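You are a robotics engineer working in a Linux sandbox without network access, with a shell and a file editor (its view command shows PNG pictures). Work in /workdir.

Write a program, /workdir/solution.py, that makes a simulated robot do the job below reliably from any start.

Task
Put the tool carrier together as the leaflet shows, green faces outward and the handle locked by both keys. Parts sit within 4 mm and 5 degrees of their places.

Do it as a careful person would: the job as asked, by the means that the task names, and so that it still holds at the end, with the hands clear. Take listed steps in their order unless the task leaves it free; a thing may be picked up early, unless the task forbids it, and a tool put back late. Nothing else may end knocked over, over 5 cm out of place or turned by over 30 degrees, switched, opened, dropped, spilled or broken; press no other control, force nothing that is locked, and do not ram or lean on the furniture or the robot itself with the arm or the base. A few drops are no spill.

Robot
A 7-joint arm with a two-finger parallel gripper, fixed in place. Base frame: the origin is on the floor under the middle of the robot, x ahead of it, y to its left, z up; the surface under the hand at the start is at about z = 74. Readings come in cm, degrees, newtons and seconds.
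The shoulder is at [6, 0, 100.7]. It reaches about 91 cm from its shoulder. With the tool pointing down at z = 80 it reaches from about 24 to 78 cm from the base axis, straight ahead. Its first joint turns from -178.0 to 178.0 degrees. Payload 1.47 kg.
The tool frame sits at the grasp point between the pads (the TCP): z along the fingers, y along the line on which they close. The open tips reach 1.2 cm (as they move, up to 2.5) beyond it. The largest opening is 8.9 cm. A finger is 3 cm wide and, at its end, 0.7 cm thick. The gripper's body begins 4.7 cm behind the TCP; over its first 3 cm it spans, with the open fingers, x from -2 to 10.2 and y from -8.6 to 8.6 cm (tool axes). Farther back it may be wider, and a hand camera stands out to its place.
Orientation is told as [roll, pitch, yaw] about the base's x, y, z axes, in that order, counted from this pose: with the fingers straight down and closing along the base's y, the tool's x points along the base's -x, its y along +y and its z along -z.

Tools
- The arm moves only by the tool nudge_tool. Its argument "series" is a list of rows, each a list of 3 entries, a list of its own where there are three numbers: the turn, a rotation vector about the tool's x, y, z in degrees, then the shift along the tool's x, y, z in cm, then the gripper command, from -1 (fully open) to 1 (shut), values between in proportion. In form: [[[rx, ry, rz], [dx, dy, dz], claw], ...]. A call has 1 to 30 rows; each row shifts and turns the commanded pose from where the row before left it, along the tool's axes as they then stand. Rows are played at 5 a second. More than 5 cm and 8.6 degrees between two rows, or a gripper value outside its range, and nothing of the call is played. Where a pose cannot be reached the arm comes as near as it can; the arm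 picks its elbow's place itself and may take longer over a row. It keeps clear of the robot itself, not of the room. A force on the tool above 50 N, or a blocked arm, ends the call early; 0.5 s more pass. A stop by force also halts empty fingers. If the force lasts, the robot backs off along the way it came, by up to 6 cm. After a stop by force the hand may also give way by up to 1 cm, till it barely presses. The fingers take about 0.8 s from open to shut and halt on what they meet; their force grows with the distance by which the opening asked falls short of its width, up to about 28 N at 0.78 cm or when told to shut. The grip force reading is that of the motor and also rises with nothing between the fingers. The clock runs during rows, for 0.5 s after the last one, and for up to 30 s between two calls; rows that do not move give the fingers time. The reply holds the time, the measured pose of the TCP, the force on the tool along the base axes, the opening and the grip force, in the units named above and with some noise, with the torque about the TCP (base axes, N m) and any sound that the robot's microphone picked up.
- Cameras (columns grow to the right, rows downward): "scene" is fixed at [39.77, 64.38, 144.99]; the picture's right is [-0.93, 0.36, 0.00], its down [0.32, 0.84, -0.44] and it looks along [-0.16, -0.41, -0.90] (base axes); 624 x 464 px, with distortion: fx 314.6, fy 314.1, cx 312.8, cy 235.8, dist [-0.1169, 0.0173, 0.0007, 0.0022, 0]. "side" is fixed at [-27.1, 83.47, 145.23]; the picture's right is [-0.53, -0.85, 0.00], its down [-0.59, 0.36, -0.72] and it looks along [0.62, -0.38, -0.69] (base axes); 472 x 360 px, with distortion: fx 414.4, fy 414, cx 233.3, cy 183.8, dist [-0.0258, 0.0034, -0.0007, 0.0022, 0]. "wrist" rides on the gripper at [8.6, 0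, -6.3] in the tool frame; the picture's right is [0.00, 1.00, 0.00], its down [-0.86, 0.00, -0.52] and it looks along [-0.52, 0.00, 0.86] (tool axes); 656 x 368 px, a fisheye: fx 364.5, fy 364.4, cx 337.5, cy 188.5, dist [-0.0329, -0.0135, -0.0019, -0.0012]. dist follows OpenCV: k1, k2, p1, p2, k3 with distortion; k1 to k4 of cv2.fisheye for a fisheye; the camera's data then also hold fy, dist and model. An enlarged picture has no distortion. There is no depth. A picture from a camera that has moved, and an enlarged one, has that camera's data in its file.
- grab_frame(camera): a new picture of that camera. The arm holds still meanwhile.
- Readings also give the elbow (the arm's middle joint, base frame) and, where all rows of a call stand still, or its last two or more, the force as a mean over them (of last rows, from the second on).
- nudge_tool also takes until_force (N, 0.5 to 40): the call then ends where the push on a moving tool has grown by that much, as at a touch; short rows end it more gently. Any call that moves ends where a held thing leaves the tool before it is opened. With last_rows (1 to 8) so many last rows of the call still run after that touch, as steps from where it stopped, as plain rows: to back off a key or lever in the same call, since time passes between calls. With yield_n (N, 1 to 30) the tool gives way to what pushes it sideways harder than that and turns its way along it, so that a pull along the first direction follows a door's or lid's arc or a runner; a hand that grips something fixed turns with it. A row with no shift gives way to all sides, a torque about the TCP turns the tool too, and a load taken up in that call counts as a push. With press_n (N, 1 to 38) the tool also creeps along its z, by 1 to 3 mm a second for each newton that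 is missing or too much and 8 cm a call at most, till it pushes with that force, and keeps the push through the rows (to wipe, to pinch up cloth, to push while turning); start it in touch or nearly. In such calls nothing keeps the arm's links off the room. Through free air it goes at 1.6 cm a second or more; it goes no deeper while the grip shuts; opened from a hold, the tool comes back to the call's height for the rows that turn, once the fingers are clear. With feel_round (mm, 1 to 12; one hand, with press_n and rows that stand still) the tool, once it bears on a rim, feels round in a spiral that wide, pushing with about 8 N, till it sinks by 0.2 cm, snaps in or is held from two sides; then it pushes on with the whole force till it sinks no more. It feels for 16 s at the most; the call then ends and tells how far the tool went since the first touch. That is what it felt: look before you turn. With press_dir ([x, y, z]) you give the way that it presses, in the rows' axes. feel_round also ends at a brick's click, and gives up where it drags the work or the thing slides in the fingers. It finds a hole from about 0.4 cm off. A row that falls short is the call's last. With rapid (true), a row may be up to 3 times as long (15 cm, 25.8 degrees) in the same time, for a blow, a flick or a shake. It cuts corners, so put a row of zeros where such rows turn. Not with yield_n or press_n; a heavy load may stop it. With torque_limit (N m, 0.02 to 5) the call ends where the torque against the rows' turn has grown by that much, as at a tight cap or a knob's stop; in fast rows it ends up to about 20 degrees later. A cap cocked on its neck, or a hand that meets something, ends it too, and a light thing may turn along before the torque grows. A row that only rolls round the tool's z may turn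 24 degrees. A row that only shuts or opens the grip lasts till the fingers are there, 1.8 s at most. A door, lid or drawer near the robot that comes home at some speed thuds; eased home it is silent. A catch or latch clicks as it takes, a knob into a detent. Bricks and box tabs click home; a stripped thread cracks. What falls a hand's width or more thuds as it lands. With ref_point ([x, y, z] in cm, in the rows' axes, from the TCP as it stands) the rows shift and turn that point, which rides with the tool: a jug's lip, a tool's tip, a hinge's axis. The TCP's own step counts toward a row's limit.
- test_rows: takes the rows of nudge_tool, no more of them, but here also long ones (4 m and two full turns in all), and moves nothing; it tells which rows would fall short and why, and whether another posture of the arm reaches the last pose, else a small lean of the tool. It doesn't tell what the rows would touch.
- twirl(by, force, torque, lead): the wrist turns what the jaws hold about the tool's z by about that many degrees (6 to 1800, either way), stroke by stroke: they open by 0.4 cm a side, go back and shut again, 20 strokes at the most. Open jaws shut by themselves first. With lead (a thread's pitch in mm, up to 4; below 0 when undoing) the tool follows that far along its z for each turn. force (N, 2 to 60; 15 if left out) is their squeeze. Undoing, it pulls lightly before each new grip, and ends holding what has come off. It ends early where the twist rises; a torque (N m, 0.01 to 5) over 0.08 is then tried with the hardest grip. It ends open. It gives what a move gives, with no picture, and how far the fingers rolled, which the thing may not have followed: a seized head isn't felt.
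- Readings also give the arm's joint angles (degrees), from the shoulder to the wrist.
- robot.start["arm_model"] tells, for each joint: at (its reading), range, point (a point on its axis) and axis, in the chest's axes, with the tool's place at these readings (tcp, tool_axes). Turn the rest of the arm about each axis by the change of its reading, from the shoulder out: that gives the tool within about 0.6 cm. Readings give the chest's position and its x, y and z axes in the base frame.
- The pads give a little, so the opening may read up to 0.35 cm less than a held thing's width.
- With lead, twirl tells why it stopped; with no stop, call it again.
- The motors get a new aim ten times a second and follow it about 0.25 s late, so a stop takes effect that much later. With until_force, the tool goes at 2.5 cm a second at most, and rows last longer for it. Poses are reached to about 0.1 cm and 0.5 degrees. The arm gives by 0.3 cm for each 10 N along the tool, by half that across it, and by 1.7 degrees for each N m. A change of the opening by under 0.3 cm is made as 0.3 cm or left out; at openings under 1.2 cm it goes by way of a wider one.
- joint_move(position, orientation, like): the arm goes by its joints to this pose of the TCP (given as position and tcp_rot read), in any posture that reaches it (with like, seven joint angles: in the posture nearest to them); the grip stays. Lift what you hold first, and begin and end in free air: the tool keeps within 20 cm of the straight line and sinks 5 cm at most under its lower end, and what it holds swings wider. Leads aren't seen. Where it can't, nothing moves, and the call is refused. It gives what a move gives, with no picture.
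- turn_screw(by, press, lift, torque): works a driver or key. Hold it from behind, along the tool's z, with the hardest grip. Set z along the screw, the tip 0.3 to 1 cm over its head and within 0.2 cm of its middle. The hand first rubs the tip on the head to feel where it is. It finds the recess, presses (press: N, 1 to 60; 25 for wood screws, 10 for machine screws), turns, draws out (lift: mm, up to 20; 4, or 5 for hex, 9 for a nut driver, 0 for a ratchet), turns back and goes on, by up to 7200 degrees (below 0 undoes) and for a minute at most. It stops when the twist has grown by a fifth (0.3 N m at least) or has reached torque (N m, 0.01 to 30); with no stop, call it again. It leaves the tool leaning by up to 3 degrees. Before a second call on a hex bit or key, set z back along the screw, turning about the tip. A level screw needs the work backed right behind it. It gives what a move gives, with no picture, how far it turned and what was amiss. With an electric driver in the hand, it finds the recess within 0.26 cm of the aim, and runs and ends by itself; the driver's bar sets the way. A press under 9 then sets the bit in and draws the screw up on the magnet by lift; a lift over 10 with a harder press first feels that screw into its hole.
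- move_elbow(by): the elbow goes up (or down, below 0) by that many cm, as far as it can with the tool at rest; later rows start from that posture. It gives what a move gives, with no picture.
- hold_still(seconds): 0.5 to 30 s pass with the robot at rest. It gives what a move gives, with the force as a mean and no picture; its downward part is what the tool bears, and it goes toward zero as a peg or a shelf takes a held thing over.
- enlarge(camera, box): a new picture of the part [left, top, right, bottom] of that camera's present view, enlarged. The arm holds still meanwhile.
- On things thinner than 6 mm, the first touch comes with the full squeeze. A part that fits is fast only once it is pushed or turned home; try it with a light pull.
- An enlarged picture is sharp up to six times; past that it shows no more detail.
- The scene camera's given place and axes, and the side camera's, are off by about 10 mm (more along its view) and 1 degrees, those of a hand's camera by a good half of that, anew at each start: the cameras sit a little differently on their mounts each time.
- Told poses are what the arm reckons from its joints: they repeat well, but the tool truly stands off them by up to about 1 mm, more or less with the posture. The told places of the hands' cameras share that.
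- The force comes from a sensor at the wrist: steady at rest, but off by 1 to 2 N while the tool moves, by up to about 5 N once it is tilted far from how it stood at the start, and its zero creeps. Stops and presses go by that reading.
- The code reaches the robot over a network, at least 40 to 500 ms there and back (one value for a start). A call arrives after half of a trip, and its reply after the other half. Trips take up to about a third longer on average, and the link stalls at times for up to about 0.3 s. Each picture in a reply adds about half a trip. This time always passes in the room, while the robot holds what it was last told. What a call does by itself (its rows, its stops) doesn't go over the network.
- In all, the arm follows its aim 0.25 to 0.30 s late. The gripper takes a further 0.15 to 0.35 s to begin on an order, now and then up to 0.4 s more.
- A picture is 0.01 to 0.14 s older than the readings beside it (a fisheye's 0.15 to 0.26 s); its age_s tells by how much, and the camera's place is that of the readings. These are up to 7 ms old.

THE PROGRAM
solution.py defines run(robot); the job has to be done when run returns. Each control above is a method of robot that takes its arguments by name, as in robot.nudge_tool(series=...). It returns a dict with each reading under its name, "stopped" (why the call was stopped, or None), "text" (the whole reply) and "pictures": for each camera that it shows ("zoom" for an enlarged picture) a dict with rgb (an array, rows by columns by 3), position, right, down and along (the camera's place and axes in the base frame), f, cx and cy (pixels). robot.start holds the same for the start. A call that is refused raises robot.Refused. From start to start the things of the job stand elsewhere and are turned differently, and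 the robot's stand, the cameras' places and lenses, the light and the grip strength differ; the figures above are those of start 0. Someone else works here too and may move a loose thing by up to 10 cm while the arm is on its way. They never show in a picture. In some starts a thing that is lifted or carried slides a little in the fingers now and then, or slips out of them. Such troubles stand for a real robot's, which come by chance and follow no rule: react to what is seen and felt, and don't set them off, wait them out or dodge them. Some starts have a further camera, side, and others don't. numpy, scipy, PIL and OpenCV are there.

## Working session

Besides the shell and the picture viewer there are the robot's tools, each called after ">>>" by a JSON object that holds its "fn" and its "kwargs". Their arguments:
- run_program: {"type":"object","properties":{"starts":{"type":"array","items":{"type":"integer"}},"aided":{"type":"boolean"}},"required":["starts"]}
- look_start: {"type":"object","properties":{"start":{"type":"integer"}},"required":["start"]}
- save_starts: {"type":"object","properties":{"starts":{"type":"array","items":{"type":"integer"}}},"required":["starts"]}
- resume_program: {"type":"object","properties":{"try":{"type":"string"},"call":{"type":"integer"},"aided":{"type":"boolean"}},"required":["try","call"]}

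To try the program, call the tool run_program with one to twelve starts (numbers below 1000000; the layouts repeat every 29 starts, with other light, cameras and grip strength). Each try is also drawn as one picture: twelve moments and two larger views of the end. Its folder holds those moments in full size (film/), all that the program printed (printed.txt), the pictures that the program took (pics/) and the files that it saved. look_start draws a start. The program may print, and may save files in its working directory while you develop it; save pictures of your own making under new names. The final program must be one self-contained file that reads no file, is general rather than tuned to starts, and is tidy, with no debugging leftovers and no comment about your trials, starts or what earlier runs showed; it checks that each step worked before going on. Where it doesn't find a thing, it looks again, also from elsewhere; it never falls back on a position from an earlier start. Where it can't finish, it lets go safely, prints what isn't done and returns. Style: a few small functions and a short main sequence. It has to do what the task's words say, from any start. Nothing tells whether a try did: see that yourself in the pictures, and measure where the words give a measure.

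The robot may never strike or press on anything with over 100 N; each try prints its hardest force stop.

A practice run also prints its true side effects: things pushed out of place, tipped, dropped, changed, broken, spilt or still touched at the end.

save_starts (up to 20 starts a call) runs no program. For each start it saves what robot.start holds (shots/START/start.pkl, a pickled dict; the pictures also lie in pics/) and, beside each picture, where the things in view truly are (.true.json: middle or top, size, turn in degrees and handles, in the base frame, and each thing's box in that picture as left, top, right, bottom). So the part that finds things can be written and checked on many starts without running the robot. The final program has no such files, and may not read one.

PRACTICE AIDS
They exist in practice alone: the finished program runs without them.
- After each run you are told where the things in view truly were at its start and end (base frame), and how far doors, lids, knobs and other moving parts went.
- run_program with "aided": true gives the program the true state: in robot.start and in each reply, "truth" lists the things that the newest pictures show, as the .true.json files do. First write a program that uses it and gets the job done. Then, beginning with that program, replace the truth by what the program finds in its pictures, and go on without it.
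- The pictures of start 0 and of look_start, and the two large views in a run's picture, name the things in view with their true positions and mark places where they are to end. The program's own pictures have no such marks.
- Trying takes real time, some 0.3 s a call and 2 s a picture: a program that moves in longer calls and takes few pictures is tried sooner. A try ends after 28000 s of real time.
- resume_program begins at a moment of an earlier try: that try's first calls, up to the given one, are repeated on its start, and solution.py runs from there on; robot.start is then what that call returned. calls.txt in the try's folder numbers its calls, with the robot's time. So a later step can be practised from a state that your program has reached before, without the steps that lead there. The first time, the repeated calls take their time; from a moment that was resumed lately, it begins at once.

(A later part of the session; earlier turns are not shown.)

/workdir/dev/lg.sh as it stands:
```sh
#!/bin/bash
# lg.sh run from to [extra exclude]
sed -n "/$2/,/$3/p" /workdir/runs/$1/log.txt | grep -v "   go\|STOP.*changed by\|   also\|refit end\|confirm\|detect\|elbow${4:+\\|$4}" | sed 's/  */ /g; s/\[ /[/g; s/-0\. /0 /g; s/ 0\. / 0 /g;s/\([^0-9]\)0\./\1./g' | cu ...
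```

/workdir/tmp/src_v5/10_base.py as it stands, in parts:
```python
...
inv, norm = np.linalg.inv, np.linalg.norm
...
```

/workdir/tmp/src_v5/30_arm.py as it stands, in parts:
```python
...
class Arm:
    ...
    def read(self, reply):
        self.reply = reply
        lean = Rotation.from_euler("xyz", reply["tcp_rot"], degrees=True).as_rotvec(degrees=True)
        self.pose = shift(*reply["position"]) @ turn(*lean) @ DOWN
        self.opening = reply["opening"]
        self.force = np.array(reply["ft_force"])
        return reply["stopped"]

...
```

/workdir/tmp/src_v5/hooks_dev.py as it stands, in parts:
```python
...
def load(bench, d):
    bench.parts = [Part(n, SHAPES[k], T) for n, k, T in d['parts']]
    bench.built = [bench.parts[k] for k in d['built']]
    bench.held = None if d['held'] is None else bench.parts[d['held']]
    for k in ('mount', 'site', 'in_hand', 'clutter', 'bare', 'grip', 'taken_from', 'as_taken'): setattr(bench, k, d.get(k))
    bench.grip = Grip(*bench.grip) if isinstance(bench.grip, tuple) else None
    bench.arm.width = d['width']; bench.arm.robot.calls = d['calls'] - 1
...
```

>>> {"fn": "run_program", "kwargs": {"starts": [21,22,24,25,26,27], "aided": true}}

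```text
start 21: the program ran to its end; ended at 708 s after 282 calls; force stops 0; side effects: none; picture: runs/040_start21/film.png
truly, at the start (base frame, cm): carrier end middle [52.8, 25.2, 81.5], turned -106.0 degrees; carrier end middle [57.4, -13.9, 81.5], turned -154.0 degrees; floor slat middle [59.7, 14.8, 74.7], turned 174.0 degrees; floor slat middle [42.5, -0.1, 74.7], turned 29.0 degrees; floor slat middle [42.0, -13.1, 74.7], turned -8.0 degrees; carrier side middle [41.3, 38.2, 77.2], turned 4.0 degrees; carrier divider middle [37.2, 26.1, 76.4], turned 0.0 degrees; handle key middle [37.1, 17.3, 77.3], turned 0.0 degrees; carrier side middle [42.2, 43.4, 77.2], turned -178.0 degrees; carrier divider middle [42.0, 26.1, 76.4], turned 0.0 degrees; handle key middle [41.9, 17.3, 77.3], turned 0.0 degrees; bit holder middle [61.4, -0.5, 74.8], turned 163.0 degrees; handle bar middle [52.8, 48.9, 75.1], turned 9.0 degrees; slotted stand middle [39.6, 23.7, 74.9], turned -90.0 degrees
truly, at the end (base frame, cm): carrier end middle [58.7, 29.2, 75.4], turned -12.0 degrees; carrier end middle [57.4, -13.9, 81.5], turned -154.0 degrees; floor slat middle [59.7, 14.8, 74.7], turned 174.0 degrees; floor slat middle [42.5, -0.1, 74.7], turned 29.0 degrees; floor slat middle [52.0, 9.4, 74.7], turned 171.0 degrees; carrier side middle [41.3, 38.2, 77.2], turned 4.0 degrees; carrier divider middle [37.2, 26.1, 76.4], turned 0.0 degrees; handle key middle [37.1, 17.3, 77.3], turned 0.0 degrees; carrier side middle [42.2, 43.4, 77.2], turned -178.0 degrees; carrier divider middle [42.0, 26.1, 76.4], turned 0.0 degrees; handle key middle [41.9, 17.3, 77.3], turned 0.0 degrees; bit holder middle [61.4, -0.5, 74.8], turned 163.0 degrees; handle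 bar middle [52.8, 48.9, 75.1], turned 9.0 degrees; slotted stand middle [39.6, 23.7, 74.9], turned -90.0 degrees; carrier leaflet middle [81.1, 26.7, 87.3], turned -88.0 degrees
Step 1: the slat slipped out of the fingers.
Step 1: the end slipped out of the fingers.
Step 1: the end slipped out of the fingers.
Step 1: the end is not in the fingers.
Step 1: the end slipped out of the fingers.

start 22: the program ran to its end; ended at 930 s after 410 calls; force stops 0; side effects: none; picture: runs/040_start22/film.png
truly, at the start (base frame, cm): carrier end middle [47.9, 24.0, 81.5], turned -68.0 degrees; carrier end middle [59.1, -3.6, 81.5], turned -177.0 degrees; floor slat middle [38.3, -5.4, 74.7], turned -1.0 degrees; floor slat middle [45.1, -13.1, 74.7], turned -4.0 degrees; floor slat middle [49.1, -26.8, 74.7], turned 3.0 degrees; carrier side middle [42.1, 35.4, 77.2], turned 1.0 degrees; carrier divider middle [32.7, 9.7, 76.4], turned -3.0 degrees; handle key middle [32.3, 0.9, 77.3], turned -3.0 degrees; carrier side middle [52.1, 41.6, 77.2], turned -179.0 degrees; carrier divider middle [37.5, 9.4, 76.4], turned -3.0 degrees; handle key middle [37.1, 0.6, 77.3], turned -3.0 degrees; bit holder middle [52.1, 11.4, 74.8], turned 129.0 degrees; handle bar middle [51.8, 46.3, 75.1], turned 176.0 degrees; slotted stand middle [35.0, 7.2, 74.9], turned -93.0 degrees; carrier leaflet middle [75.5, 9.9, 87.3], turned -94.0 degrees
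truly, at the end (base frame, cm): carrier end middle [52.2, 23.7, 81.5], turned -92.0 degrees; carrier end middle [51.5, 6.5, 81.5], turned 88.0 degrees; floor slat middle [54.9, 15.0, 75.9], turned -92.0 degrees; floor slat middle [48.8, 15.2, 75.9], turned -92.0 degrees; floor slat middle [51.9, 15.1, 75.9], turned 88.0 degrees; carrier side middle [46.6, 15.3, 77.2], turned -92.0 degrees; carrier divider middle [52.0, 18.5, 78.5], turned 88.0 degrees; handle key middle [51.6, 4.7, 87.5], turned -92.0 degrees; carrier side middle [57.1, 15.0, 77.2], turned 88.0 degrees; carrier divider middle [51.7, 11.7, 78.5], turned -92.0 degrees; handle key middle [52.2, 25.6, 87.5], turned 89.0 degrees; bit holder middle [51.9, 15.1, 80.0], turned -92.0 degrees; handle bar middle [51.9, 15.1, 86.8], turned -92.0 degrees; slotted stand middle [35.0, 7.2, 74.9], turned -93.0 degrees; carrier leaflet middle [75.5, 9.9, 87.3], turned -94.0 degrees
The tool carrier is together and its handle is locked.

start 24: the program ran to its end; ended at 878 s after 422 calls; force stops 0; side effects: none; picture: runs/040_start24/film.png
truly, at the start (base frame, cm): carrier end middle [25.2, 59.3, 81.5], turned -54.0 degrees; carrier end middle [47.6, 37.7, 81.5], turned -130.0 degrees; floor slat middle [35.6, 30.2, 74.7], turned 42.0 degrees; floor slat middle [34.5, 49.5, 74.7], turned -21.0 degrees; floor slat middle [48.6, 22.2, 74.7], turned 52.0 degrees; carrier side middle [19.4, 67.0, 77.2], turned 51.0 degrees; carrier divider middle [13.3, 41.5, 76.4], turned 34.0 degrees; handle key middle [18.3, 34.3, 77.3], turned 34.0 degrees; carrier side middle [13.2, 68.7, 77.2], turned -143.0 degrees; carrier divider middle [17.3, 44.3, 76.4], turned 34.0 degrees; handle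 key middle [22.3, 37.0, 77.3], turned 34.0 degrees; bit holder middle [25.6, 30.5, 74.8], turned 68.0 degrees; handle bar middle [11.9, 80.7, 75.1], turned 58.0 degrees; slotted stand middle [16.7, 40.9, 74.9], turned -56.0 degrees
truly, at the end (base frame, cm): carrier end middle [27.7, 55.8, 81.5], turned -50.0 degrees; carrier end middle [38.8, 42.7, 81.5], turned 130.0 degrees; floor slat middle [35.6, 51.2, 75.9], turned 130.0 degrees; floor slat middle [31.0, 47.3, 75.9], turned 130.0 degrees; floor slat middle [33.3, 49.3, 75.9], turned -50.0 degrees; carrier side middle [29.2, 45.9, 77.2], turned -50.0 degrees; carrier divider middle [35.4, 46.7, 78.5], turned -50.0 degrees; handle key middle [40.0, 41.4, 87.5], turned -50.0 degrees; carrier side middle [37.2, 52.6, 77.2], turned 130.0 degrees; carrier divider middle [31.0, 51.9, 78.5], turned 130.0 degrees; handle key middle [26.5, 57.3, 87.5], turned -49.0 degrees; bit holder middle [33.2, 49.3, 80.0], turned 130.0 degrees; handle bar middle [33.2, 49.3, 86.8], turned 130.0 degrees; slotted stand middle [16.7, 40.9, 74.9], turned -56.0 degrees; carrier leaflet middle [50.8, 73.7, 87.3], turned -51.0 degrees; soccer ball middle [67.7, 43.8, 84.2], turned -63.0 degrees
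The tool carrier is together and its handle is locked.

start 25: the program ran to its end; ended at 913 s after 430 calls; force stops 0; side effects: tt side0 is still touched; picture: runs/040_start25/film.png
truly, at the start (base frame, cm): carrier end middle [39.7, 51.4, 81.5], turned -38.0 degrees; carrier end middle [59.1, 26.2, 81.5], turned -131.0 degrees; floor slat middle [48.2, 21.6, 74.7], turned -26.0 degrees; floor slat middle [46.4, 40.3, 74.7], turned -57.0 degrees; floor slat middle [63.7, 9.0, 74.7], turned 47.0 degrees; carrier side middle [26.6, 57.5, 77.2], turned 50.0 degrees; carrier divider middle [27.9, 33.2, 76.4], turned 66.0 degrees; handle key middle [36.0, 29.6, 77.3], turned 66.0 degrees; carrier side middle [20.9, 57.8, 77.2], turned -137.0 degrees; carrier divider middle [29.9, 37.6, 76.4], turned 66.0 degrees; handle key middle [37.9, 34.0, 77.3], turned 66.0 degrees; bit holder middle [25.6, 48.8, 74.8], turned 55.0 degrees; handle bar middle [22.2, 65.4, 75.1], turned 44.0 degrees; slotted stand middle [31.1, 34.4, 74.9], turned -24.0 degrees
truly, at the end (base frame, cm): carrier end middle [47.8, 23.5, 81.5], turned -50.0 degrees; carrier end middle [58.6, 10.2, 81.5], turned 129.0 degrees; floor slat middle [53.2, 16.9, 75.9], turned 129.0 degrees; floor slat middle [55.5, 18.8, 75.9], turned 129.0 degrees; floor slat middle [50.9, 15.0, 75.9], turned -51.0 degrees; carrier side middle [26.2, 58.4, 77.1], turned 46.0 degrees; carrier divider middle [27.9, 33.2, 76.4], turned 66.0 degrees; handle key middle [36.0, 29.6, 77.3], turned 66.0 degrees; carrier side middle [20.2, 57.2, 74.6], turned -134.0 degrees; carrier divider middle [29.9, 37.6, 76.4], turned 66.0 degrees; handle key middle [37.9, 34.0, 77.3], turned 66.0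 degrees; bit holder middle [25.6, 48.8, 74.8], turned 55.0 degrees; handle bar middle [22.2, 65.4, 75.1], turned 44.0 degrees; slotted stand middle [31.1, 34.4, 74.9], turned -24.0 degrees; carrier leaflet middle [58.2, 63.4, 87.3], turned -54.0 degrees
Step 4: the slat is not where it was.
Step 4: the slat slipped out of the fingers.
Step 6: the side slipped out of the fingers.
Step 6: the side slipped out of the fingers.
Step 6: the side is not where it was.

start 26: the program ran to its end; ended at 1031 s after 411 calls; force stops 0; side effects: none; picture: runs/040_start26/film.png
truly, at the start (base frame, cm): carrier end middle [25.0, 53.7, 81.5], turned -12.0 degrees; carrier end middle [52.1, 29.5, 81.5], turned -139.0 degrees; floor slat middle [37.5, 47.8, 74.7], turned 75.0 degrees; floor slat middle [42.8, 19.4, 74.7], turned 41.0 degrees; floor slat middle [58.3, 15.4, 74.7], turned 58.0 degrees; carrier side middle [19.0, 60.5, 77.2], turned 44.0 degrees; carrier divider middle [19.3, 33.6, 76.4], turned 65.0 degrees; handle key middle [27.3, 29.9, 77.3], turned 65.0 degrees; carrier side middle [18.5, 69.2, 77.2], turned -136.0 degrees; carrier divider middle [21.3, 37.9, 76.4], turned 65.0 degrees; handle key middle [29.3, 34.2, 77.3], turned 65.0 degrees; bit holder middle [36.7, 25.2, 74.8], turned -99.0 degrees; handle bar middle [13.1, 70.1, 75.1], turned -134.0 degrees; slotted stand middle [22.5, 34.7, 74.9], turned -25.0 degrees
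truly, at the end (base frame, cm): carrier end middle [35.0, 50.7, 81.5], turned -48.0 degrees; carrier end middle [46.4, 37.8, 81.5], turned 132.0 degrees; floor slat middle [40.7, 44.3, 75.9], turned -49.0 degrees; floor slat middle [38.5, 42.3, 75.9], turned 132.0 degrees; floor slat middle [43.0, 46.3, 75.9], turned -49.0 degrees; carrier side middle [44.6, 47.7, 77.2], turned 131.0 degrees; carrier divider middle [43.0, 41.7, 78.5], turned -48.0 degrees; handle key middle [47.6, 36.4, 87.5], turned -49.0 degrees; carrier side middle [36.8, 40.7, 77.2], turned -49.0 degrees; carrier divider middle [38.5, 46.8, 78.5], turned 132.0 degrees; handle key middle [33.8, 52.1, 87.5], turned -49.0 degrees; bit holder middle [40.7, 44.3, 80.0], turned -49.0 degrees; handle bar middle [40.7, 44.2, 86.8], turned -49.0 degrees; slotted stand middle [22.5, 34.7, 74.9], turned -25.0 degrees; carrier leaflet middle [55.9, 67.2, 87.3], turned -43.0 degrees; soccer ball middle [71.9, 32.8, 84.2], turned -57.0 degrees
The tool carrier is together and its handle is locked.

start 27: the program ran to its end; ended at 1567 s after 738 calls; force stops 0; side effects: none; picture: runs/040_start27/film.png
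truly, at the start (base frame, cm): carrier end middle [31.5, 56.4, 81.5], turned -32.0 degrees; carrier end middle [62.0, 30.4, 81.5], turned -169.0 degrees; floor slat middle [45.6, 29.2, 74.7], turned -131.0 degrees; floor slat middle [45.0, 17.9, 74.7], turned 46.0 degrees; floor slat middle [54.6, 13.7, 74.7], turned 46.0 degrees; carrier side middle [13.7, 51.7, 77.2], turned 37.0 degrees; carrier divider middle [17.0, 37.1, 76.4], turned 66.0 degrees; handle key middle [25.0, 33.5, 77.3], turned 66.0 degrees; carrier side middle [12.0, 59.5, 77.2], turned -132.0 degrees; carrier divider middle [18.9, 41.5, 76.4], turned 66.0 degrees; handle key middle [26.9, 37.9, 77.3], turned 66.0 degrees; bit holder middle [38.8, 41.6, 74.8], turned -41.0 degrees; handle bar middle [10.6, 66.7, 75.1], turned 48.0 degrees; slotted stand middle [20.1, 38.3, 74.9], turned -24.0 degrees; carrier leaflet middle [55.1, 70.5, 87.3], turned -49.0 degrees
truly, at the end (base frame, cm): carrier end middle [33.5, 53.2, 81.5], turned -46.0 degrees; carrier end middle [45.5, 40.8, 81.5], turned 134.0 degrees; floor slat middle [41.7, 49.1, 75.9], turned -45.0 degrees; floor slat middle [37.3, 44.8, 75.9], turned 134.0 degrees; floor slat middle [39.5, 47.0, 75.9], turned -46.0 degrees; carrier side middle [35.8, 43.4, 77.2], turned -46.0 degrees; carrier divider middle [41.9, 44.6, 78.5], turned -46.0 degrees; handle key middle [32.2, 54.5, 87.5], turned -46.0 degrees; carrier side middle [43.3, 50.7, 77.2], turned 134.0 degrees; carrier divider middle [37.2, 49.4, 78.5], turned 134.0 degrees; handle key middle [46.9, 39.6, 87.5], turned -46.0 degrees; bit holder middle [39.5, 47.0, 80.0], turned 134.0 degrees; handle bar middle [39.5, 47.1, 86.8], turned 134.0 degrees; slotted stand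 middle [20.1, 38.3, 74.9], turned -24.0 degrees; carrier leaflet middle [55.1, 70.5, 87.3], turned -49.0 degrees
Step 7: the side slipped out of the fingers.
Step 7: the side did not go in.
Step 7: the side did not go in.
Step 11: the handle bar slipped out of the fingers.
The tool carrier is together and its handle is locked.
```

```bash
cd /workdir; dev/lg.sh 040_start21 "== state 0" "ZZZ" | head -120
```

```text
== state 0 call 38 time 83.50 cpu 12
site 3.16 8.49 [52.01 -15.35] 61.55 1
site 3.47 19.66 [55.25 -15.05] 73.01 1
ends [((8.5), (.0)), ((19.7), (.0))]
parking 16.96 10
pick slat .00 [4.18 0 3.04] [. 0 1.] [. 0 1.] 5.00 0 [-21.54 34.34 77.05 13.67 -2.6 10.69] [6.9 56.92 77.04 -32.1 5.85 9.32]
 sight slat [.05 0 0 0 0 -.02]
 there slat .85 #1
 there slat .86 #2
 grip 3.00 3.00 [.2 0 .1]
 STOP 46 stopped in row 5: the held thing left the tool; the commanded pose is now the measured one
TROUBLE 0 the slat slipped out of the fingers
== state T1 call 46 time 115.30 cpu 16
tour 2 call 88
mount [.17 .07 .04 .27 -.41 -.05] 14
== state 0 call 88 time 209.10 cpu 23
parking 4.58 60
pick slat .14 [-.69 1.55 .7 ] [. 1. .] [-1. 0 -.] 3.40 0 [-22.81 35.21 77.04 42.54 30.42 -33.16] [13.43 35.05 83.23 0 0 45. ]
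 sight slat [-.06 0 .04 0 -.09 0 ]
 there slat .81 #3
 there slat .86 #4
 grip 1.40 1.40 [.4 .4 -.1]
 measure .77 [. .05 0 .01 -.37 0 ] carrier #5
 truth floor slat [.03 -.11 .03] tilt 90 z [.09 -.02]
 lower [-.07 .08 .02 .1 -.15 .13] [.5 .3 .4]
parking 5.99 10
pick slat .00 [-.66 0 3.16] [-1. 0 -.] [. 0 1.] 5.00 0 [9.24 33.59 83.2 -85.81 44.88 3.29] [11.22 47.62 77.16 160.27 15.19 42.36]
 sight slat [0 .17 -.05 .03 0 0 ]
 there slat .80 #6
 there slat .82 #7
 grip 3.00 3.00 [.1 -.2 -.3]
 measure .80 [.04 .01 0 0 -.24 -.01] carrier #8
 truth floor slat [-.07 0 .04] tilt 180 z [-.05 .13]
 lower [-.02 0 .07 .07 .04 -.23] [-.2 -.1 -.5]
site 1.16 7.62 [52.01 -15.35] 61.55 0
site 1.47 18.78 [55.25 -15.05] 73.01 0
site 1.95 9.01 [56.43 -16.31] 92.08 0
site 2.10 8.21 [56.37 -10.74] 57.96 1
site 2.21 7.78 [45.65 -10.44] 95.24 1
site 2.30 8.60 [42.84 -9.33] 75.79 1
site 2.35 8.46 [48.04 -12.98] 52.84 0
site 2.41 9.32 [50.84 -14.09] 82.55 0
ends [((7.6), (.0)), ((7.8), (.0)), ((8.2), (.0))]
pick end .00 [. 0 13.53] [. 0 1.] [. 0 1.] 3.40 0 [28.81 53.72 87.54 135.58 -.01 -.01] [-29.51 47.77 87.53 1.05 0 . ]
 sight end [.02 -.02 0 .01 0 -.35]
 there end .85 #9
 there end .83 #10
 grip 1.40 1.40 [.5 .1 -.4]
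 STOP 130 stopped in row 11: the held thing left the tool; the commanded pose is now the measured on
 SOUND 130 st position: [.0, .01, 100.69]
chest axes: [[1.0, .0, .0], [.0, 1.0, .0], [.0, .0, 1.0]]
heard: thud
stopped in row 11: the held thing left the tool; the commanded pose is now the measured one
TROUBLE 0 the end slipped out of the fingers
== state T2 call 130 time 322.00 cpu 40
tour 3 call 169
mount [.19 .09 .03 .29 -.41 -.03] 14
== state 0 call 169 time 409.70 cpu 49
parking 10.82 40
pick end .91 [. 1.84 11.36] [. 1. .] [. 1. .] 8.88 0 [32.74 62.91 76.56 30.18 15.08 -25.93] [31.03 52.7 76.54 147.9 15.94 25.41]
 sight end [0 -.01 -.02 0 -.15 0 ]
 there end .79 #11
 there end .81 #12
 grip 6.92 7.00 [.2 -.3 .2]
 measure .41 [.49 .02 -1.15 0 -2.75 0 ] carrier #13
 truth carrier end [-.17 -.08 -.7 ] tilt 67 z [-3.17 1.76]
 lower [-.01 .02 -.1 .15 -.02 .17] [.4 -.1 -.9]
parking 4.04 40
pick end .38 [. 1.84 11.65] [. 1. .] [. 0 1.] 8.88 0 [31.19 52.45 76.54 -32.27 -18.68 -29.6 ] [32.38 57.12 85.65 108.93 -52.03 -17.84]
 sight end [.17 0 -.35 0 -.54 0 ]
 there end .62 #14
 there end .67 #15
 grip 6.40 7.12 [-2.1 -.1 9.4]
 STOP 192 stopped in row 5: the held thing left the tool; the commanded pose is now the measured one
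TROUBLE 0 the end slipped out of the fingers
== state T3 call 192 time 476.20 cpu 57
tour 4 call 230
mount [.16 .08 .04 .29 -.38 -.05] 14
== state 0 call 230 time 562.40 cpu 66
parking 3.90 40
pick end .30 [. 1.68 11.57] [. 1. .] [. 0 1.] 8.88 0 [30.06 53.83 76.37 -31.03 -12.89 -21.42] [29.15 59.65 85.57 149.53 -32.96 -56.02]
 sight end [.01 .01 .08 0 .08 0 ]
 there end .73 #16
 there end .81 #17
 grip 6.32 7.41 [-4.6 -2. 13.1]
TROUBLE 0 the end is not in the fingers
== state T4 call 237 time 592.00 cpu 70
tour 5 call 275
mount [.16 .08 .04 .27 -.4 -.07] 14
== state 0 call 275 time 678.20 cpu 79
parking 4.61 40
pick end 1.16 [. 1.84 11.65] [. 1. .] [. 0 1.] 8.02 0 [32.23 56.29 76.55 -42.28 -23.54 -25.9 ] [31.64 58.44 85.65 119.03 -48.09 -26.69]
 sight end [.03 0 .04 0 .04 0 ]
 there end .75 #18
 there end .83 #19
 grip 6.24 7.12 [-2.4 -1.3 9.2]
 STOP 282 stopped in row 5: the held thing left the tool; the commanded pose is now the measured one
TROUBLE 0 the end slipped out of the fingers
== state T5 call 282 time 707.40 cpu 83
```

View /workdir/runs/040_start21/film.png

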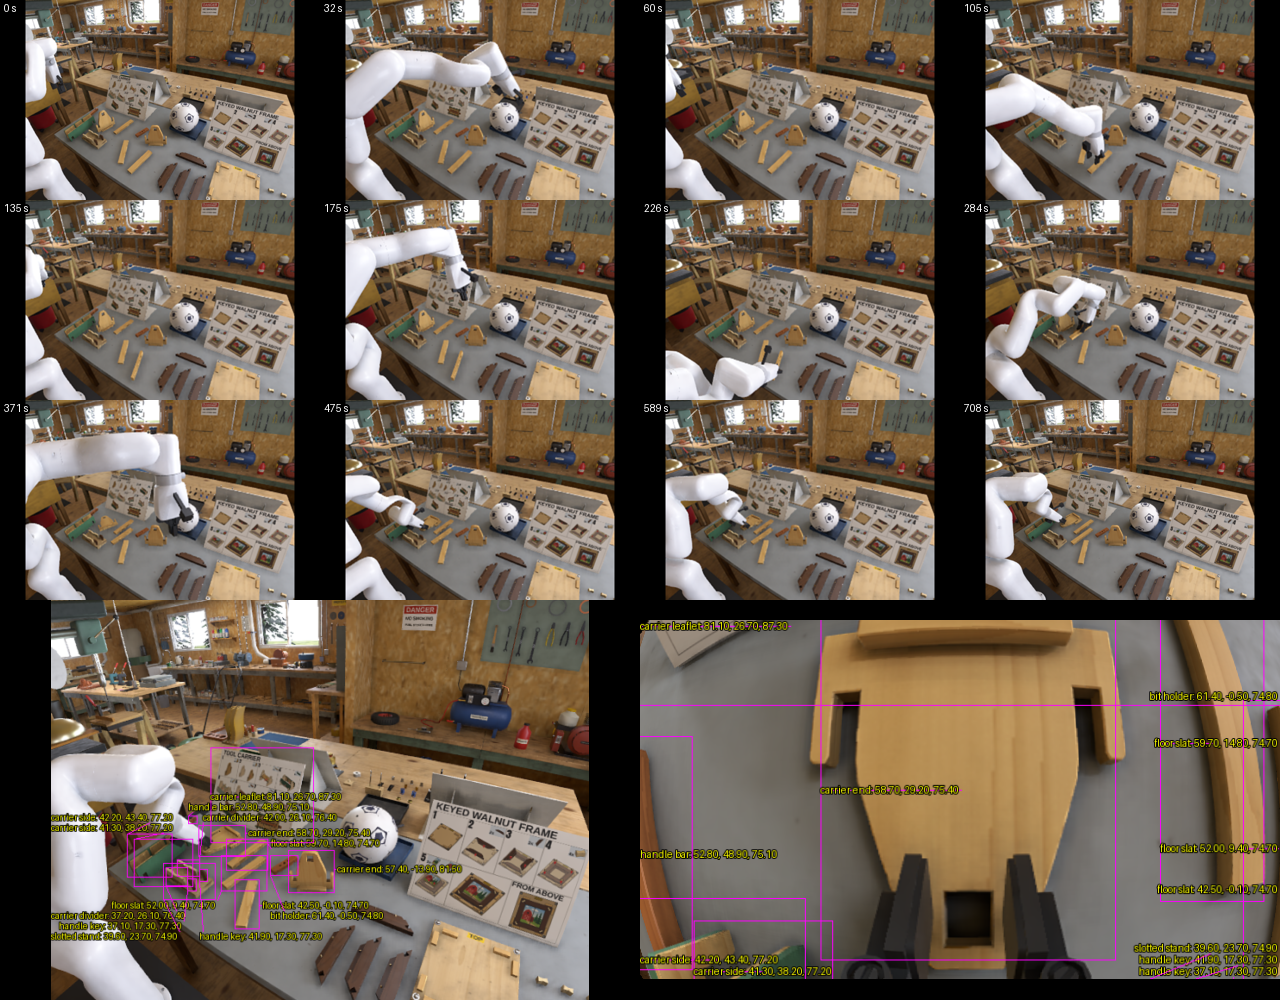

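```bash
cd /workdir; dev/lg.sh 040_start25 "== state 3" "ZZZ" "lower\|truth\|measure\|refit" | head -90
```

```text
== state 3 call 130 time 267.90 cpu 21
pick slat 1.22 [-4.18 0 3.49] [. 0 1.] [. 0 1.] 3.90 0 [35.26 62.14 77.49 93.85 -10.98 -.74] [16.85 54.36 79.5 112.16 -10.19 -4.15]
 sight slat [-.01 -.04 0 . 0 -.1 ]
 there slat .85 #20
 there slat .00 #21
TROUBLE 3 the slat is not where it was
== state T1 call 134 time 275.50 cpu 21
tour 2 call 174
mount [.23 .61 .06 -.64 .56 -.01] 14
 inspect slat .76 moved [-.05 .01 .01 0 .01 .07] off [-.09 -.06 0 -.01 -.01 .23] #22
== state 3 call 178 time 368.80 cpu 28
pick slat .64 [4.18 0 3.49] [. 0 1.] [. 0 1.] 5.00 0 [49.06 58.17 77.5 -105.68 10.59 -2.97] [16.88 54.38 79.5 112.13 -10.19 -4.14]
 sight slat [-.02 .02 0 0 . -.03]
 there slat .85 #23
 there slat .86 #24
 grip 3.00 3.00 [-.5 .6 .3]
TROUBLE 3 the slat slipped out of the fingers
== state T2 call 185 time 382.40 cpu 28
tour 3 call 225
mount [.25 .65 .04 -.58 .55 -.01] 14
 inspect slat .76 moved [-.03 -.02 .01 0 -.01 .06] off [-.03 -.05 0 -.01 0 .22] #25
== state 3 call 229 time 476.10 cpu 35
pick slat .65 [4.18 0 3.49] [. 0 1.] [. 0 1.] 5.00 0 [49.5 58.41 77.49 -106.38 10.55 -3.1 ] [16.86 54.38 79.51 112.16 -10.19 -4.15]
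 sight slat [.07 -.02 0 0 0 .17]
 there slat .85 #26
 there slat .84 #27
 grip 3.00 3.00 [-.5 1. .2]
 inspect slat .84 moved [-.02 .07 .01 0 .01 -.24] off [.02 -.14 0 0 -.01 -.25] #30
== state 4 call 254 time 528.20 cpu 36
pick slat 1.67 [4.18 0 3.49] [. 0 1.] [. 0 1.] 3.90 0 [50.07 67.45 77.5 -100.81 10.8 -2.06] [14.2 48.86 79.52 114.82 -9.98 -4.62]
 sight slat [.02 .07 0 0 . -.05]
 there slat .85 #31
 there slat .86 #32
 grip 3.00 3.00 [-.7 .9 .6]
 inspect slat .76 moved [.07 -.09 0 0 0 -.02] off [-.05 .04 0 0 . -.16] #35
== state 5 call 279 time 580.50 cpu 37
true_end [-.1 -.44 .02 .03 .01 -.2 ]
 grip 1.39 1.40 [-.2 1. .2]
 inspect slat .69 moved [-.2 -.06 .02 -.01 .02 .22] off [.16 .03 0 .01 -.02 -.23] #36
true_end [-.01 -.11 .02 -.06 0 -.08]
push_slat 4.70
 inspect slat .67 moved [-.01 .01 .01 0 0 -.04] off [.18 .05 0 .01 -.02 -.31] #37
push_slat 4.64
pick side .69 [1. 0 5.68] [. 0 1.] [. 0 1.] 2.10 0 [76.11 58.96 79.71 -33.21 -.04 .02] [22.58 54.8 79.73 -73.26 0 . ]
 sight side [.01 .04 0 -.01 -.01 -.11]
 there side .92 #38
 there side .95 #39
 grip 1.20 1.20 [-.2 1.4 .4]
 SOUND 310 tion: [.01, -.02, 100.7]
chest axes: [[1.0, .0, .0], [.0, 1.0, .0001], [.0, -.0001, 1.0]]
heard: thud
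TROUBLE 5 the side slipped out of the fingers
== state T3 call 310 time 647.50 cpu 38
tour 4 call 349
 ways [(.76), (.63)]
mount [.25 .65 .04 -.57 .57 -.04] 13
 inspect slat .68 moved [-.05 .05 0 0 . .06] off [.2 .05 0 .01 -.02 -.34] #40
== state 5 call 353 time 741.90 cpu 49
true_end [. -.12 .03 -.1 0 -.26]
 grip 1.39 1.40 [.1 1.2 .4]
 inspect slat .69 moved [-.12 .01 0 . .01 -.13] off [.12 .03 0 .01 -.02 -.32] #41
true_end [-.03 .01 0 -.01 0 .1 ]
push_slat 4.65
 inspect slat .67 moved [-.06 0 . 0 0 .11] off [.18 .02 0 .01 -.03 -.21] #42
push_slat 4.63
pick side .63 [1. 0 5.68] [. 0 1.] [. 0 1.] 2.10 0 [76.27 58.91 79.67 -33.17 .01 .02] [22.55 54.81 79.74 -73.33 0 . ]
 sight side [0 .06 .01 .01 -.01 -.12]
 there side .93 #43
 there side .95 #44
 grip 1.20 1.20 [-.4 1.3 .7]
TROUBLE 5 the side slipped out of the fingers
== state T4 call 383 time 807.70 cpu 51
tour 5 call 422
 ways [(.94), (.71)]
mount [.23 .61 .09 -.65 .55 -.03] 14
 inspect slat .61 moved [-.12 .03 -.02 .01 .01 -.07] off [.21 .02 .01 0 -.04 -.1 ] #45
== state 5 call 426 time 900.00 cpu 61
parking 15.09 60
pick side 11.75 [-.19 2.03 3.2 ] [. 1. .] [-1. 0 -.] 8.40 0 [75.84 59.07 76.68 -31.42 13.04 21.33] [52.84 54. 85.59 10.37 11.71 -63.94]
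 sight side [-.01 0 . 0 -.09 -.01]
 there side .92 #46
 there side .24 #47
TROUBLE 5 the side is not where it was
== state T5 call 430 time 912.60 cpu 66
```

View /workdir/runs/040_start25/film.png

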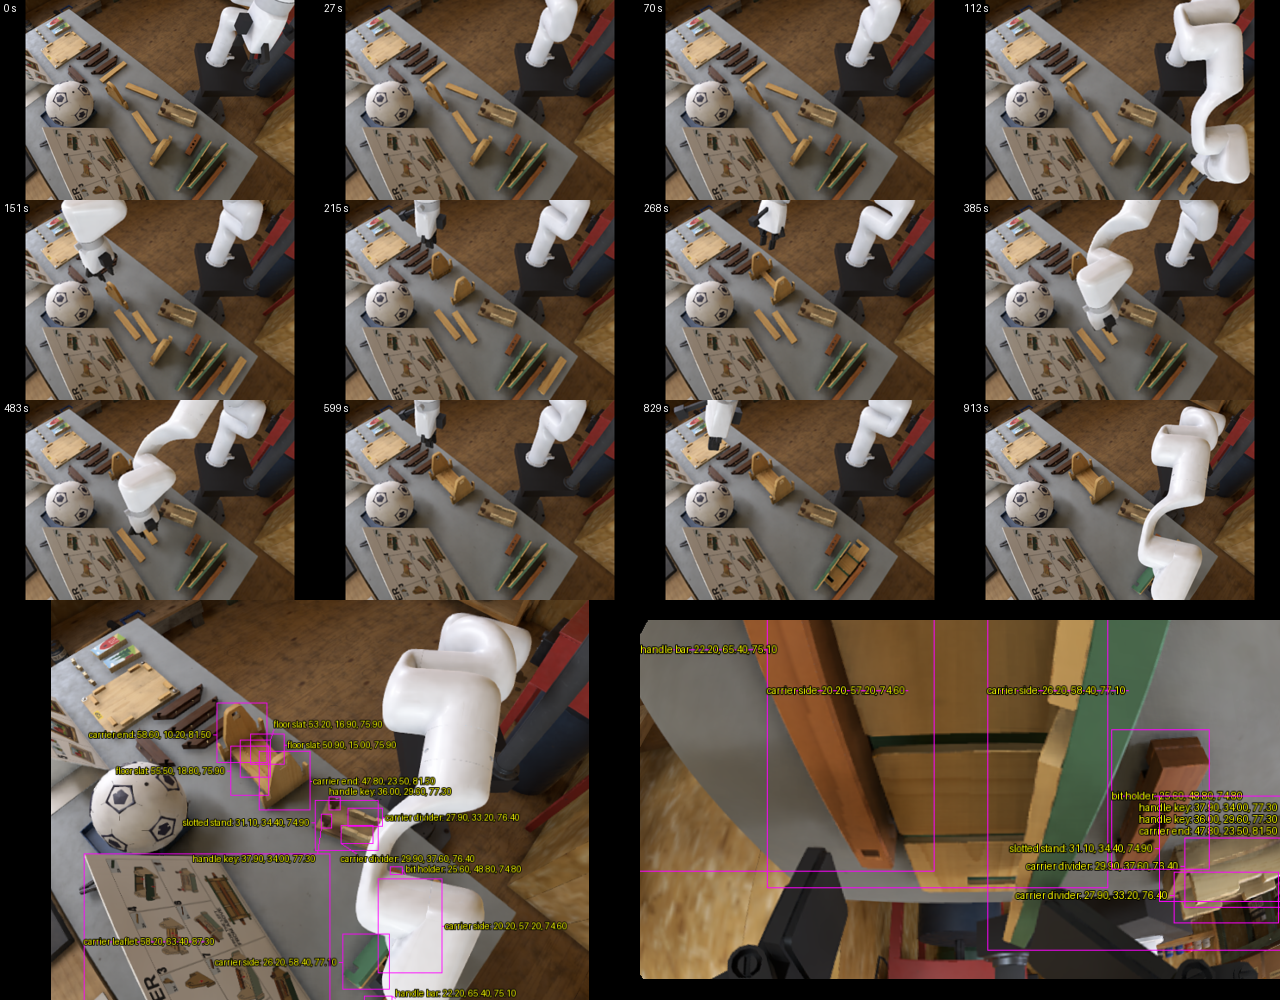

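```bash
cd /workdir; dev/lg.sh 040_start27 "== state 6" "== state 7" | head -130
```

```text
== state 6 call 205 time 418.00 cpu 25
push_slat 4.81
 inspect side .82 moved [-.02 -.01 .01 0 0 -.12] off [.03 .04 .01 .01 0 -.15] #33
push_slat 4.61
pick side .30 [. 0 5.68] [. 0 1.] [. 0 1.] 3.20 0 [84.17 59.77 79.65 -36. 0 .01] [54.21 62.77 79.67 -99.46 0 . ]
 sight side [.01 .01 0 -.02 0 -.09]
 there side .92 #34
 there side .93 #35
 grip 1.20 1.20 [.3 .1 .3]
 STOP 221 stopped in row 9: the held thing left the tool; the commanded pose is now the measured one
 SOUND 221 .01, 100.69]
chest axes: [[1.0, .0001, -.0001], [-.0001, 1.0, .0001], [.0001, -.0001, 1.0]]
heard: thud
stopped in row 9: the held thing left the tool; the commanded pose is now the measured one
TROUBLE 6 the side slipped out of the fingers
== state T1 call 221 time 458.40 cpu 26
tour 2 call 260
 ways [(.85), (.69)]
mount [.19 -.15 -.15 0 -.12 .49] 14
 inspect side .81 moved [.01 0 -.01 .03 0 -.01] off [.04 .05 0 .04 0 .07] #36
 refit side 4 8 4 8 [. .01 .02 .01 .05 .01] 
== state 6 call 264 time 549.20 cpu 37
push_slat 4.60
 inspect side .81 moved [.01 -.01 0 .02 0 -.06] off [.05 .05 0 .1 0 0 ] #37
push_slat 4.61
pick side .22 [. 0 5.68] [. 0 1.] [. 0 1.] 3.20 0 [83.77 59.16 79.69 -39.98 -.04 .02] [54.2 62.76 79.66 -99.53 0 . ]
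 sight side [.02 .03 0 0 0 -.01]
 there side .93 #38
 there side .95 #39
 grip 1.20 1.20 [. .7 .3]
 refit side 15.00 19.00 42.04 66.40 [-.63 0 -.55 0 4.69 .02] 
 measure .86 [0 .03 0 0 -.03 -.02] carrier [-.02 -.06 0 0 .01 -.23] #40
 truth carrier side [.06 -.07 .02] tilt 0 z [-.02 -.03]
 lower [-.09 -.05 -.04 0 .28 -.17] [.4 .5 -.4]
 refit side 6.80 10.80 23.60 27.60 [-.1 0 -.42 0 3.28 .02] 
 measure .86 [0 .04 0 0 -.02 -.01] carrier [-.04 -.06 -.02 0 -.01 -.14] #41
 truth carrier side [.08 -.01 .05] tilt 0 z [.01 -.01]
 lower [-.02 -.09 1.6 .4 .38 .2 ] [.9 1.1 .6]
 wriggle [-.01 -.1 1.39 .3 .48 .11] [.4 .1 0 ]
 lower [. -.11 1.37 .3 .48 .11] [.5 .8 0 ]
 wriggle [-.04 -.09 1.16 .3 .58 .21] [2.3 1.9 1.7]
 lower [-.04 -.09 1.13 .4 .58 .21] [1.2 1.8 .5]
 wriggle [-.13 -.14 .95 .4 .77 .32] [2.3 1.8 1.6]
 lower [-.13 -.12 .9 .5 .77 .42] [1.2 1.6 .7]
 refit side 37.60 41.60 72.40 77.20 [.31 0 -.65 0 2.91 -.01] 
 measure .86 [0 .02 -.01 .01 -.07 -.01] carrier [.13 .07 0 0 .01 .31] #42
 truth carrier side [.08 -.07 -.44] tilt 2 z [-.72 -.05]
 lower [.04 -.04 .03 -.29 -.16 -.03] [.5 .7 -.3]
 refit side 36.60 41.60 65.40 69.40 [.09 0 -.64 0 2.96 -.01] TAKEN
 measure .89 [.09 .04 -.65 .01 2.89 -.03] carrier [-.05 -.07 -.01 0 -.01 -.23] #43
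 truth carrier side [.02 -.04 .23] tilt 2 z [.49 0 ]
 lower [.03 -.06 1.39 .31 .69 .2 ] [.9 1.2 .8]
 wriggle [-.16 -.05 1.26 .21 .49 .18] [.4 .6 4.1]
 lower [-.17 -.02 1.19 .21 .48 .28] [1.2 1.8 .9]
 wriggle [-.22 -.07 .97 .21 .09 .16] [.2 1.1 .8]
 lower [-.21 -.05 .95 .21 .18 .27] [.4 1.3 .6]
 wriggle [-.3 -.13 .71 .21 .29 .17] [2.5 2.4 1.9]
 lower [-.32 -.11 .65 .41 .29 .18] [1.2 1.9 .8]
TROUBLE 6 the side did not go in
== state T2 call 309 time 659.00 cpu 40
 refit side 25.00 29.00 49.80 53.80 [.6 0 -.16 0 2.67 0 ] 
 measure .87 [0 .12 .01 -.01 .06 -.07] carrier [0 0 0 . 0 .] #44
 truth carrier side [.04 -.16 -.42] tilt 2 z [-.28 -.55]
 lower [.02 -.06 .41 -.15 -.34 -.16] [.5 .7 .4]
tour 3 call 355
mount [.2 -.14 -.13 .01 -.15 .47] 14
 inspect side .83 moved [.18 0 0 .06 0 .06] off [-.05 .04 0 .17 .01 -.06] #45
 refit side 5.15 10.00 5.00 9.00 [.01 .02 .07 0 .01 .02] 
== state 6 call 359 time 760.40 cpu 44
push_slat 4.78
 inspect side .80 moved [. -.01 0 .01 0 . ] off [-.06 .05 0 .23 .01 -.08] #46
push_slat 4.66
pick side .21 [-1.44 0 5.91] [. 0 1.] [. 0 1.] 3.20 0 [82.9 60.28 79.94 -39.28 6.29 7.76] [52.39 62.5 79.88 -97.69 9.91 -1.34]
 sight side [-.05 .01 0 0 0 -.04]
 there side .91 #47
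 there side .94 #48
 grip 1.20 1.20 [.4 .6 -.6]
 refit side 43.60 47.60 87.42 128.20 [-.48 .02 -1.09 .01 7.88 .09] 
 measure .89 [0 .03 -.01 0 -.1 0 ] carrier [-.05 -.02 -.01 0 -.01 -.04] #49
 truth carrier side [.14 -.07 0 ] tilt 0 z [-.07 -.02]
 lower [-.06 0 .02 .1 .12 .16] [.2 .6 -1.4]
 refit side 6.00 10.00 19.80 23.80 [.17 0 -.05 0 .05 .01] 
 measure .89 [0 .02 -.01 0 -.07 .02] carrier [-.04 -.01 -.01 0 -.01 .02] #50
 truth carrier side [.14 -.1 .02] tilt 0 z [-.05 -.01]
 lower [-.02 -.15 1.57 .15 -.28 .22] [.6 .8 -.3]
 wriggle [-.03 -.12 1.22 .15 -.48 .11] [.4 .3 .5]
 lower [-.03 -.12 1.21 .15 -.48 .11] [.9 1.1 -.2]
 wriggle [-.03 -.15 1.06 .05 -.78 .08] [.7 .7 3.1]
 lower [-.03 -.13 1.03 .05 -.87 -.02] [1.2 1.2 .3]
 wriggle [-.1 -.24 .9 -.04 -.96 -.25] [1.7 2.7 1.1]
 lower [-.06 -.22 .89 .05 -.86 -.32] [1.2 1.9 .4]
 refit side 63.20 110.40 147.57 151.80 [.22 .01 -.67 0 1.07 -.02] TAKEN
 measure .91 [.21 .03 -.68 .01 .93 .02] carrier [.01 .27 -.02 0 -.01 -.53] #51
 truth carrier side [-.06 -.13 .2 ] tilt 0 z [.33 .07]
 lower [0 .06 1.67 -.09 .35 .15] [.1 .3 -1.6]
TROUBLE 6 the side did not go in
== state T3 call 394 time 845.10 cpu 47
 refit side 63.60 109.00 121.60 125.60 [-.03 .01 -.49 0 .08 -.04] TAKEN
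 measure .90 [-.03 .11 -.51 0 -.05 -.06] carrier [. 0 . 0 0 -.] #52
 truth carrier side [.09 -.14 .02] tilt 1 z [.01 -.06]
 lower [-.03 -.02 .11 -.15 -.35 -.26] [.3 -.2 .7]
tour 4 call 440
mount [.17 -.14 -.16 .01 -.12 .41] 14
 inspect side .83 moved [-.01 .02 .01 .04 0 -.01] off [-.01 .05 .01 .26 -.02 -.02] #53
 refit side 4 8 4 8 [. .01 .04 0 .05 0 ] 
== state 6 call 444 time 947.50 cpu 51
push_slat 4.64
 inspect side .79 moved [.02 .01 .01 .01 0 -.05] off [0 .06 .01 .31 -.02 -.12] #54
push_slat 4.58
pick side .22 [. 0 5.68] [. 0 1.] [. 0 1.] 3.20 0 [83.81 59.18 79.7 -40.34 -.05 .03] [53.74 63. 79.63 -99.45 0 . ]
 sight side [-.06 .02 0 -.01 0 -.11]
 there side .92 #55
 there side .87 #56
 grip 1.20 1.20 [.3 .2 -.7]
 refit side 11.80 15.80 41.60 45.60 [.11 .01 -.57 0 4.14 .03] 
 measure .87 [0 .03 0 .01 -.03 .02] carrier [-.01 -.07 0 0 .01 -.14] #57
 truth carrier side [.13 .02 .01] tilt 0 z [-.06 -.01]
 lower [.04 0 -.02 .11 -.12 .16] [.5 -.1 -1.3]
 refit side 8.00 12.00 38.40 42.40 [.27 0 -.45 0 3.36 .02] 
 measure .86 [0 .03 0 0 -.02 .02] carrier [-.05 -.03 0 0 0 .06] #58
 truth carrier side [.16 -.02 -.03] tilt 0 z [-.01 -.05]
 lower [-.02 -.1 1.6 .1 -.31 .08] [.6 .5 -.5]
 wriggle [.02 -.05 1.5 .3 -.51 -.03] [1. .4 1.7]
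 lower [.04 -.02 1.47 .3 -.61 -.03] [1.3 1. .2]
 wriggle [-.06 -.19 1.24 .3 -.8 -.24] [2.3 1.7 .4]
 lower [-.02 -.1 1.2 .4 -.7 -.13] [1.2 .8 .1]
 wriggle [-.02 -.17 1. .5 -.9 -.24] [1.8 1.4 -.4]
 lower [.01 -.15 .96 .3 -.8 -.24] [1.7 1.1 .2]
 refit side 33.80 38.80 52.20 56.20 [.12 0 -.43 0 1.64 0 ] TAKEN
 measure .88 [.11 .03 -.44 .01 1.57 .01] carrier [-.11 .18 .01 0 0 -.29] #59
```

```bash
cd /workdir/dev; cat held.py; cat > slips.py <<'E'
import pickle,glob,numpy as np,re,os
for f in sorted(glob.glob('../runs/0[234]*/calls.pkl')):
    L=pickle.load(open(f,'rb')); log=open(f.replace('calls.pkl','log.txt')).read()
    if 'resume' in log[:3000] or 'DEVDROP' in log: tag='(res)'
    else: tag=''
    n=len(re.findall('  grip ',log)); out=[]
    t0=None
    for i,(k,a,r) in enumerate(L):
        if k!='nudge_tool': continue
        shut=a['series'][0][2]>0.99
        if shut and t0 is None and r['opening']>0.4: t0=r['time']; p0=np.array(r['position']); i0=i
        if t0 is not None and shut and r['opening']<0.3:
            out.append('%d: dt %.1f..%.1f calls %d dz %.1f dxy %.1f'%(i+1,last-t0,r['time']-t0,i-i0,r['position'][2]-p0[2],np.linalg.norm((np.array(r['position'])-p0)[:2]))); t0=None
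        if not shut: t0=None
        last=r['time']
    print(f[8:20],tag,'grips',n,re.findall(r'the (\w[\w ]*) slipped',log),out)
E
python3 slips.py
```

```text
# held.py run : for every hold, how far the true part lags behind the hand
import pickle,sys,numpy as np
from scipy.spatial.transform import Rotation as R
for run in sys.argv[1:]:
    log=pickle.load(open('/workdir/runs/%s/calls.pkl'%run,'rb')); ref=None; out=[]
    for i,(k,a,r) in enumerate(log):
        if k!='nudge_tool' or not r.get('truth'): continue
        shut=a['series'][-1][2]>0.99 and r['opening']>0.3
        p=np.array(r['position']); Q=R.from_euler('xyz',r['tcp_rot'],degrees=True)
        if ref is None and shut:
            c=[t for t in r['truth'] if any(w in t['name'] for w in('carrier end','slat','side','divider','holder','bar','handle key'))]
            want={1.4:'end',3.0:'slat',1.2:'side',0.8:'r',2.4:'holder',1.8:'bar'}
            w=want[min(want,key=lambda x:abs(x-r['opening']))]
            c=[t for t in c if w=='r' and ('divider' in t['name'] or 'key' in t['name']) or w!='r' and w in t['name']] or c
            t=min(c,key=lambda t:np.linalg.norm(p-t['centre'])); ref=(t['name'],Q.inv().apply(t['centre']-p)); rows=[]; i0=i+1; last=0
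        if ref:
            e=p+Q.apply(ref[1]); c=[t for t in r['truth'] if t['name']==ref[0]]
            if c:
                t=min(c,key=lambda t:np.linalg.norm(e-t['centre'])); d=(t['centre']-e)[2]
                if abs(d-last)>0.25 and (shut or r['opening']<0.3): rows.append('@%d(z%.0f):%.1f'%(i+1-i0,p[2]-74,d)); last=d
            if not shut:
                out.append('%s%s'%(ref[0].split()[-1],'' if not rows else '[%d '%i0+' '.join(rows)+(' OUT' if r['opening']<0.3 else '')+']')); ref=None
    print(run,' '.join(out))
020_start0/c  grips 1 [] []
021_start0/c  grips 1 [] []
022_start0/c  grips 1 [] []
023_start0/c  grips 2 [] []
024_start0/c  grips 3 [] []
025_start1/c  grips 2 [] []
025_start3/c  grips 6 [] []
025_start4/c  grips 4 [] []
025_start5/c  grips 13 [] []
026_start1/c  grips 10 [] []
026_start3/c  grips 17 [] []
026_start4/c  grips 9 [] []
026_start6/c  grips 9 [] []
026_start7/c  grips 9 [] []
026_start8/c  grips 12 [] []
027_start1/c  grips 10 [] []
027_start10/  grips 16 [] []
027_start11/  grips 14 [] ['471: dt 146.3..152.4 calls 55 dz 2.5 dxy 0.2']
027_start4/c  grips 15 ['slat', 'slat', 'bit holder'] ['97: dt 0.0..2.0 calls 1 dz 2.5 dxy 0.0', '168: dt 0.0..1.8 calls 1 dz 2.4 dxy 0.1', '369: dt 2.1..5.8 calls 2 dz 20.3 dxy 6.6']
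027_start6/c  grips 15 [] []
027_start7/c  grips 16 [] []
027_start8/c  grips 17 [] []
028_start1/c  grips 9 ['side'] ['210: dt 1.7..4.2 calls 2 dz 15.1 dxy 10.0']
028_start10/  grips 18 [] []
028_start11/  grips 19 [] []
028_start4/c  grips 12 ['slat', 'divider'] ['99: dt 1.9..3.5 calls 2 dz 12.4 dxy 0.1', '289: dt 2.0..7.5 calls 2 dz 11.2 dxy 28.2']
028_start8/c  grips 20 [] []
029_start10/  grips 17 [] []
029_start11/  grips 16 [] []
029_start12/  grips 16 [] []
029_start14/  grips 16 [] []
029_start8/c  grips 17 [] []
030_start10/ (res) grips 2 [] []
031_start12/ (res) grips 0 [] []
032_start1/c (res) grips 1 [] []
034_start14/  grips 0 [] []
035_start14/  grips 2 ['side'] ['31: dt 1.7..2.9 calls 2 dz 5.5 dxy 0.1']
036_start14/  grips 0 [] []
037_start14/  grips 1 [] []
038_start14/  grips 6 [] []
039_start15/  grips 9 [] []
039_start16/  grips 16 [] []
039_start17/  grips 18 ['key'] ['381: dt 0.0..1.5 calls 1 dz 2.5 dxy 0.0']
039_start19/  grips 16 [] []
039_start20/  grips 24 [] []
039_start21/  grips 6 [] ['63: dt 14.4..17.5 calls 7 dz 6.8 dxy 8.6']
040_start21/  grips 8 ['slat', 'end', 'end', 'end'] ['46: dt 1.9..3.7 calls 2 dz 17.4 dxy 0.1', '130: dt 1.8..4.9 calls 2 dz 19.4 dxy 6.3', '193: dt 1.6..4.5 calls 2 dz 6.4 dxy 0.2']
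040_start22/  grips 16 [] []
040_start24/  grips 16 [] []
040_start25/  grips 12 ['slat', 'side', 'side'] ['185: dt 0.0..1.8 calls 1 dz 2.5 dxy 0.0', '310: dt 1.6..3.2 calls 2 dz 18.1 dxy 0.0', '383: dt 1.6..4.4 calls 2 dz 18.1 dxy 9.8']
040_start26/  grips 16 [] []
040_start27/  grips 20 ['side', 'handle bar'] ['221: dt 1.6..3.9 calls 2 dz 21.0 dxy 1.7', '602: dt 1.6..3.7 calls 2 dz 25.3 dxy 0.1']
```

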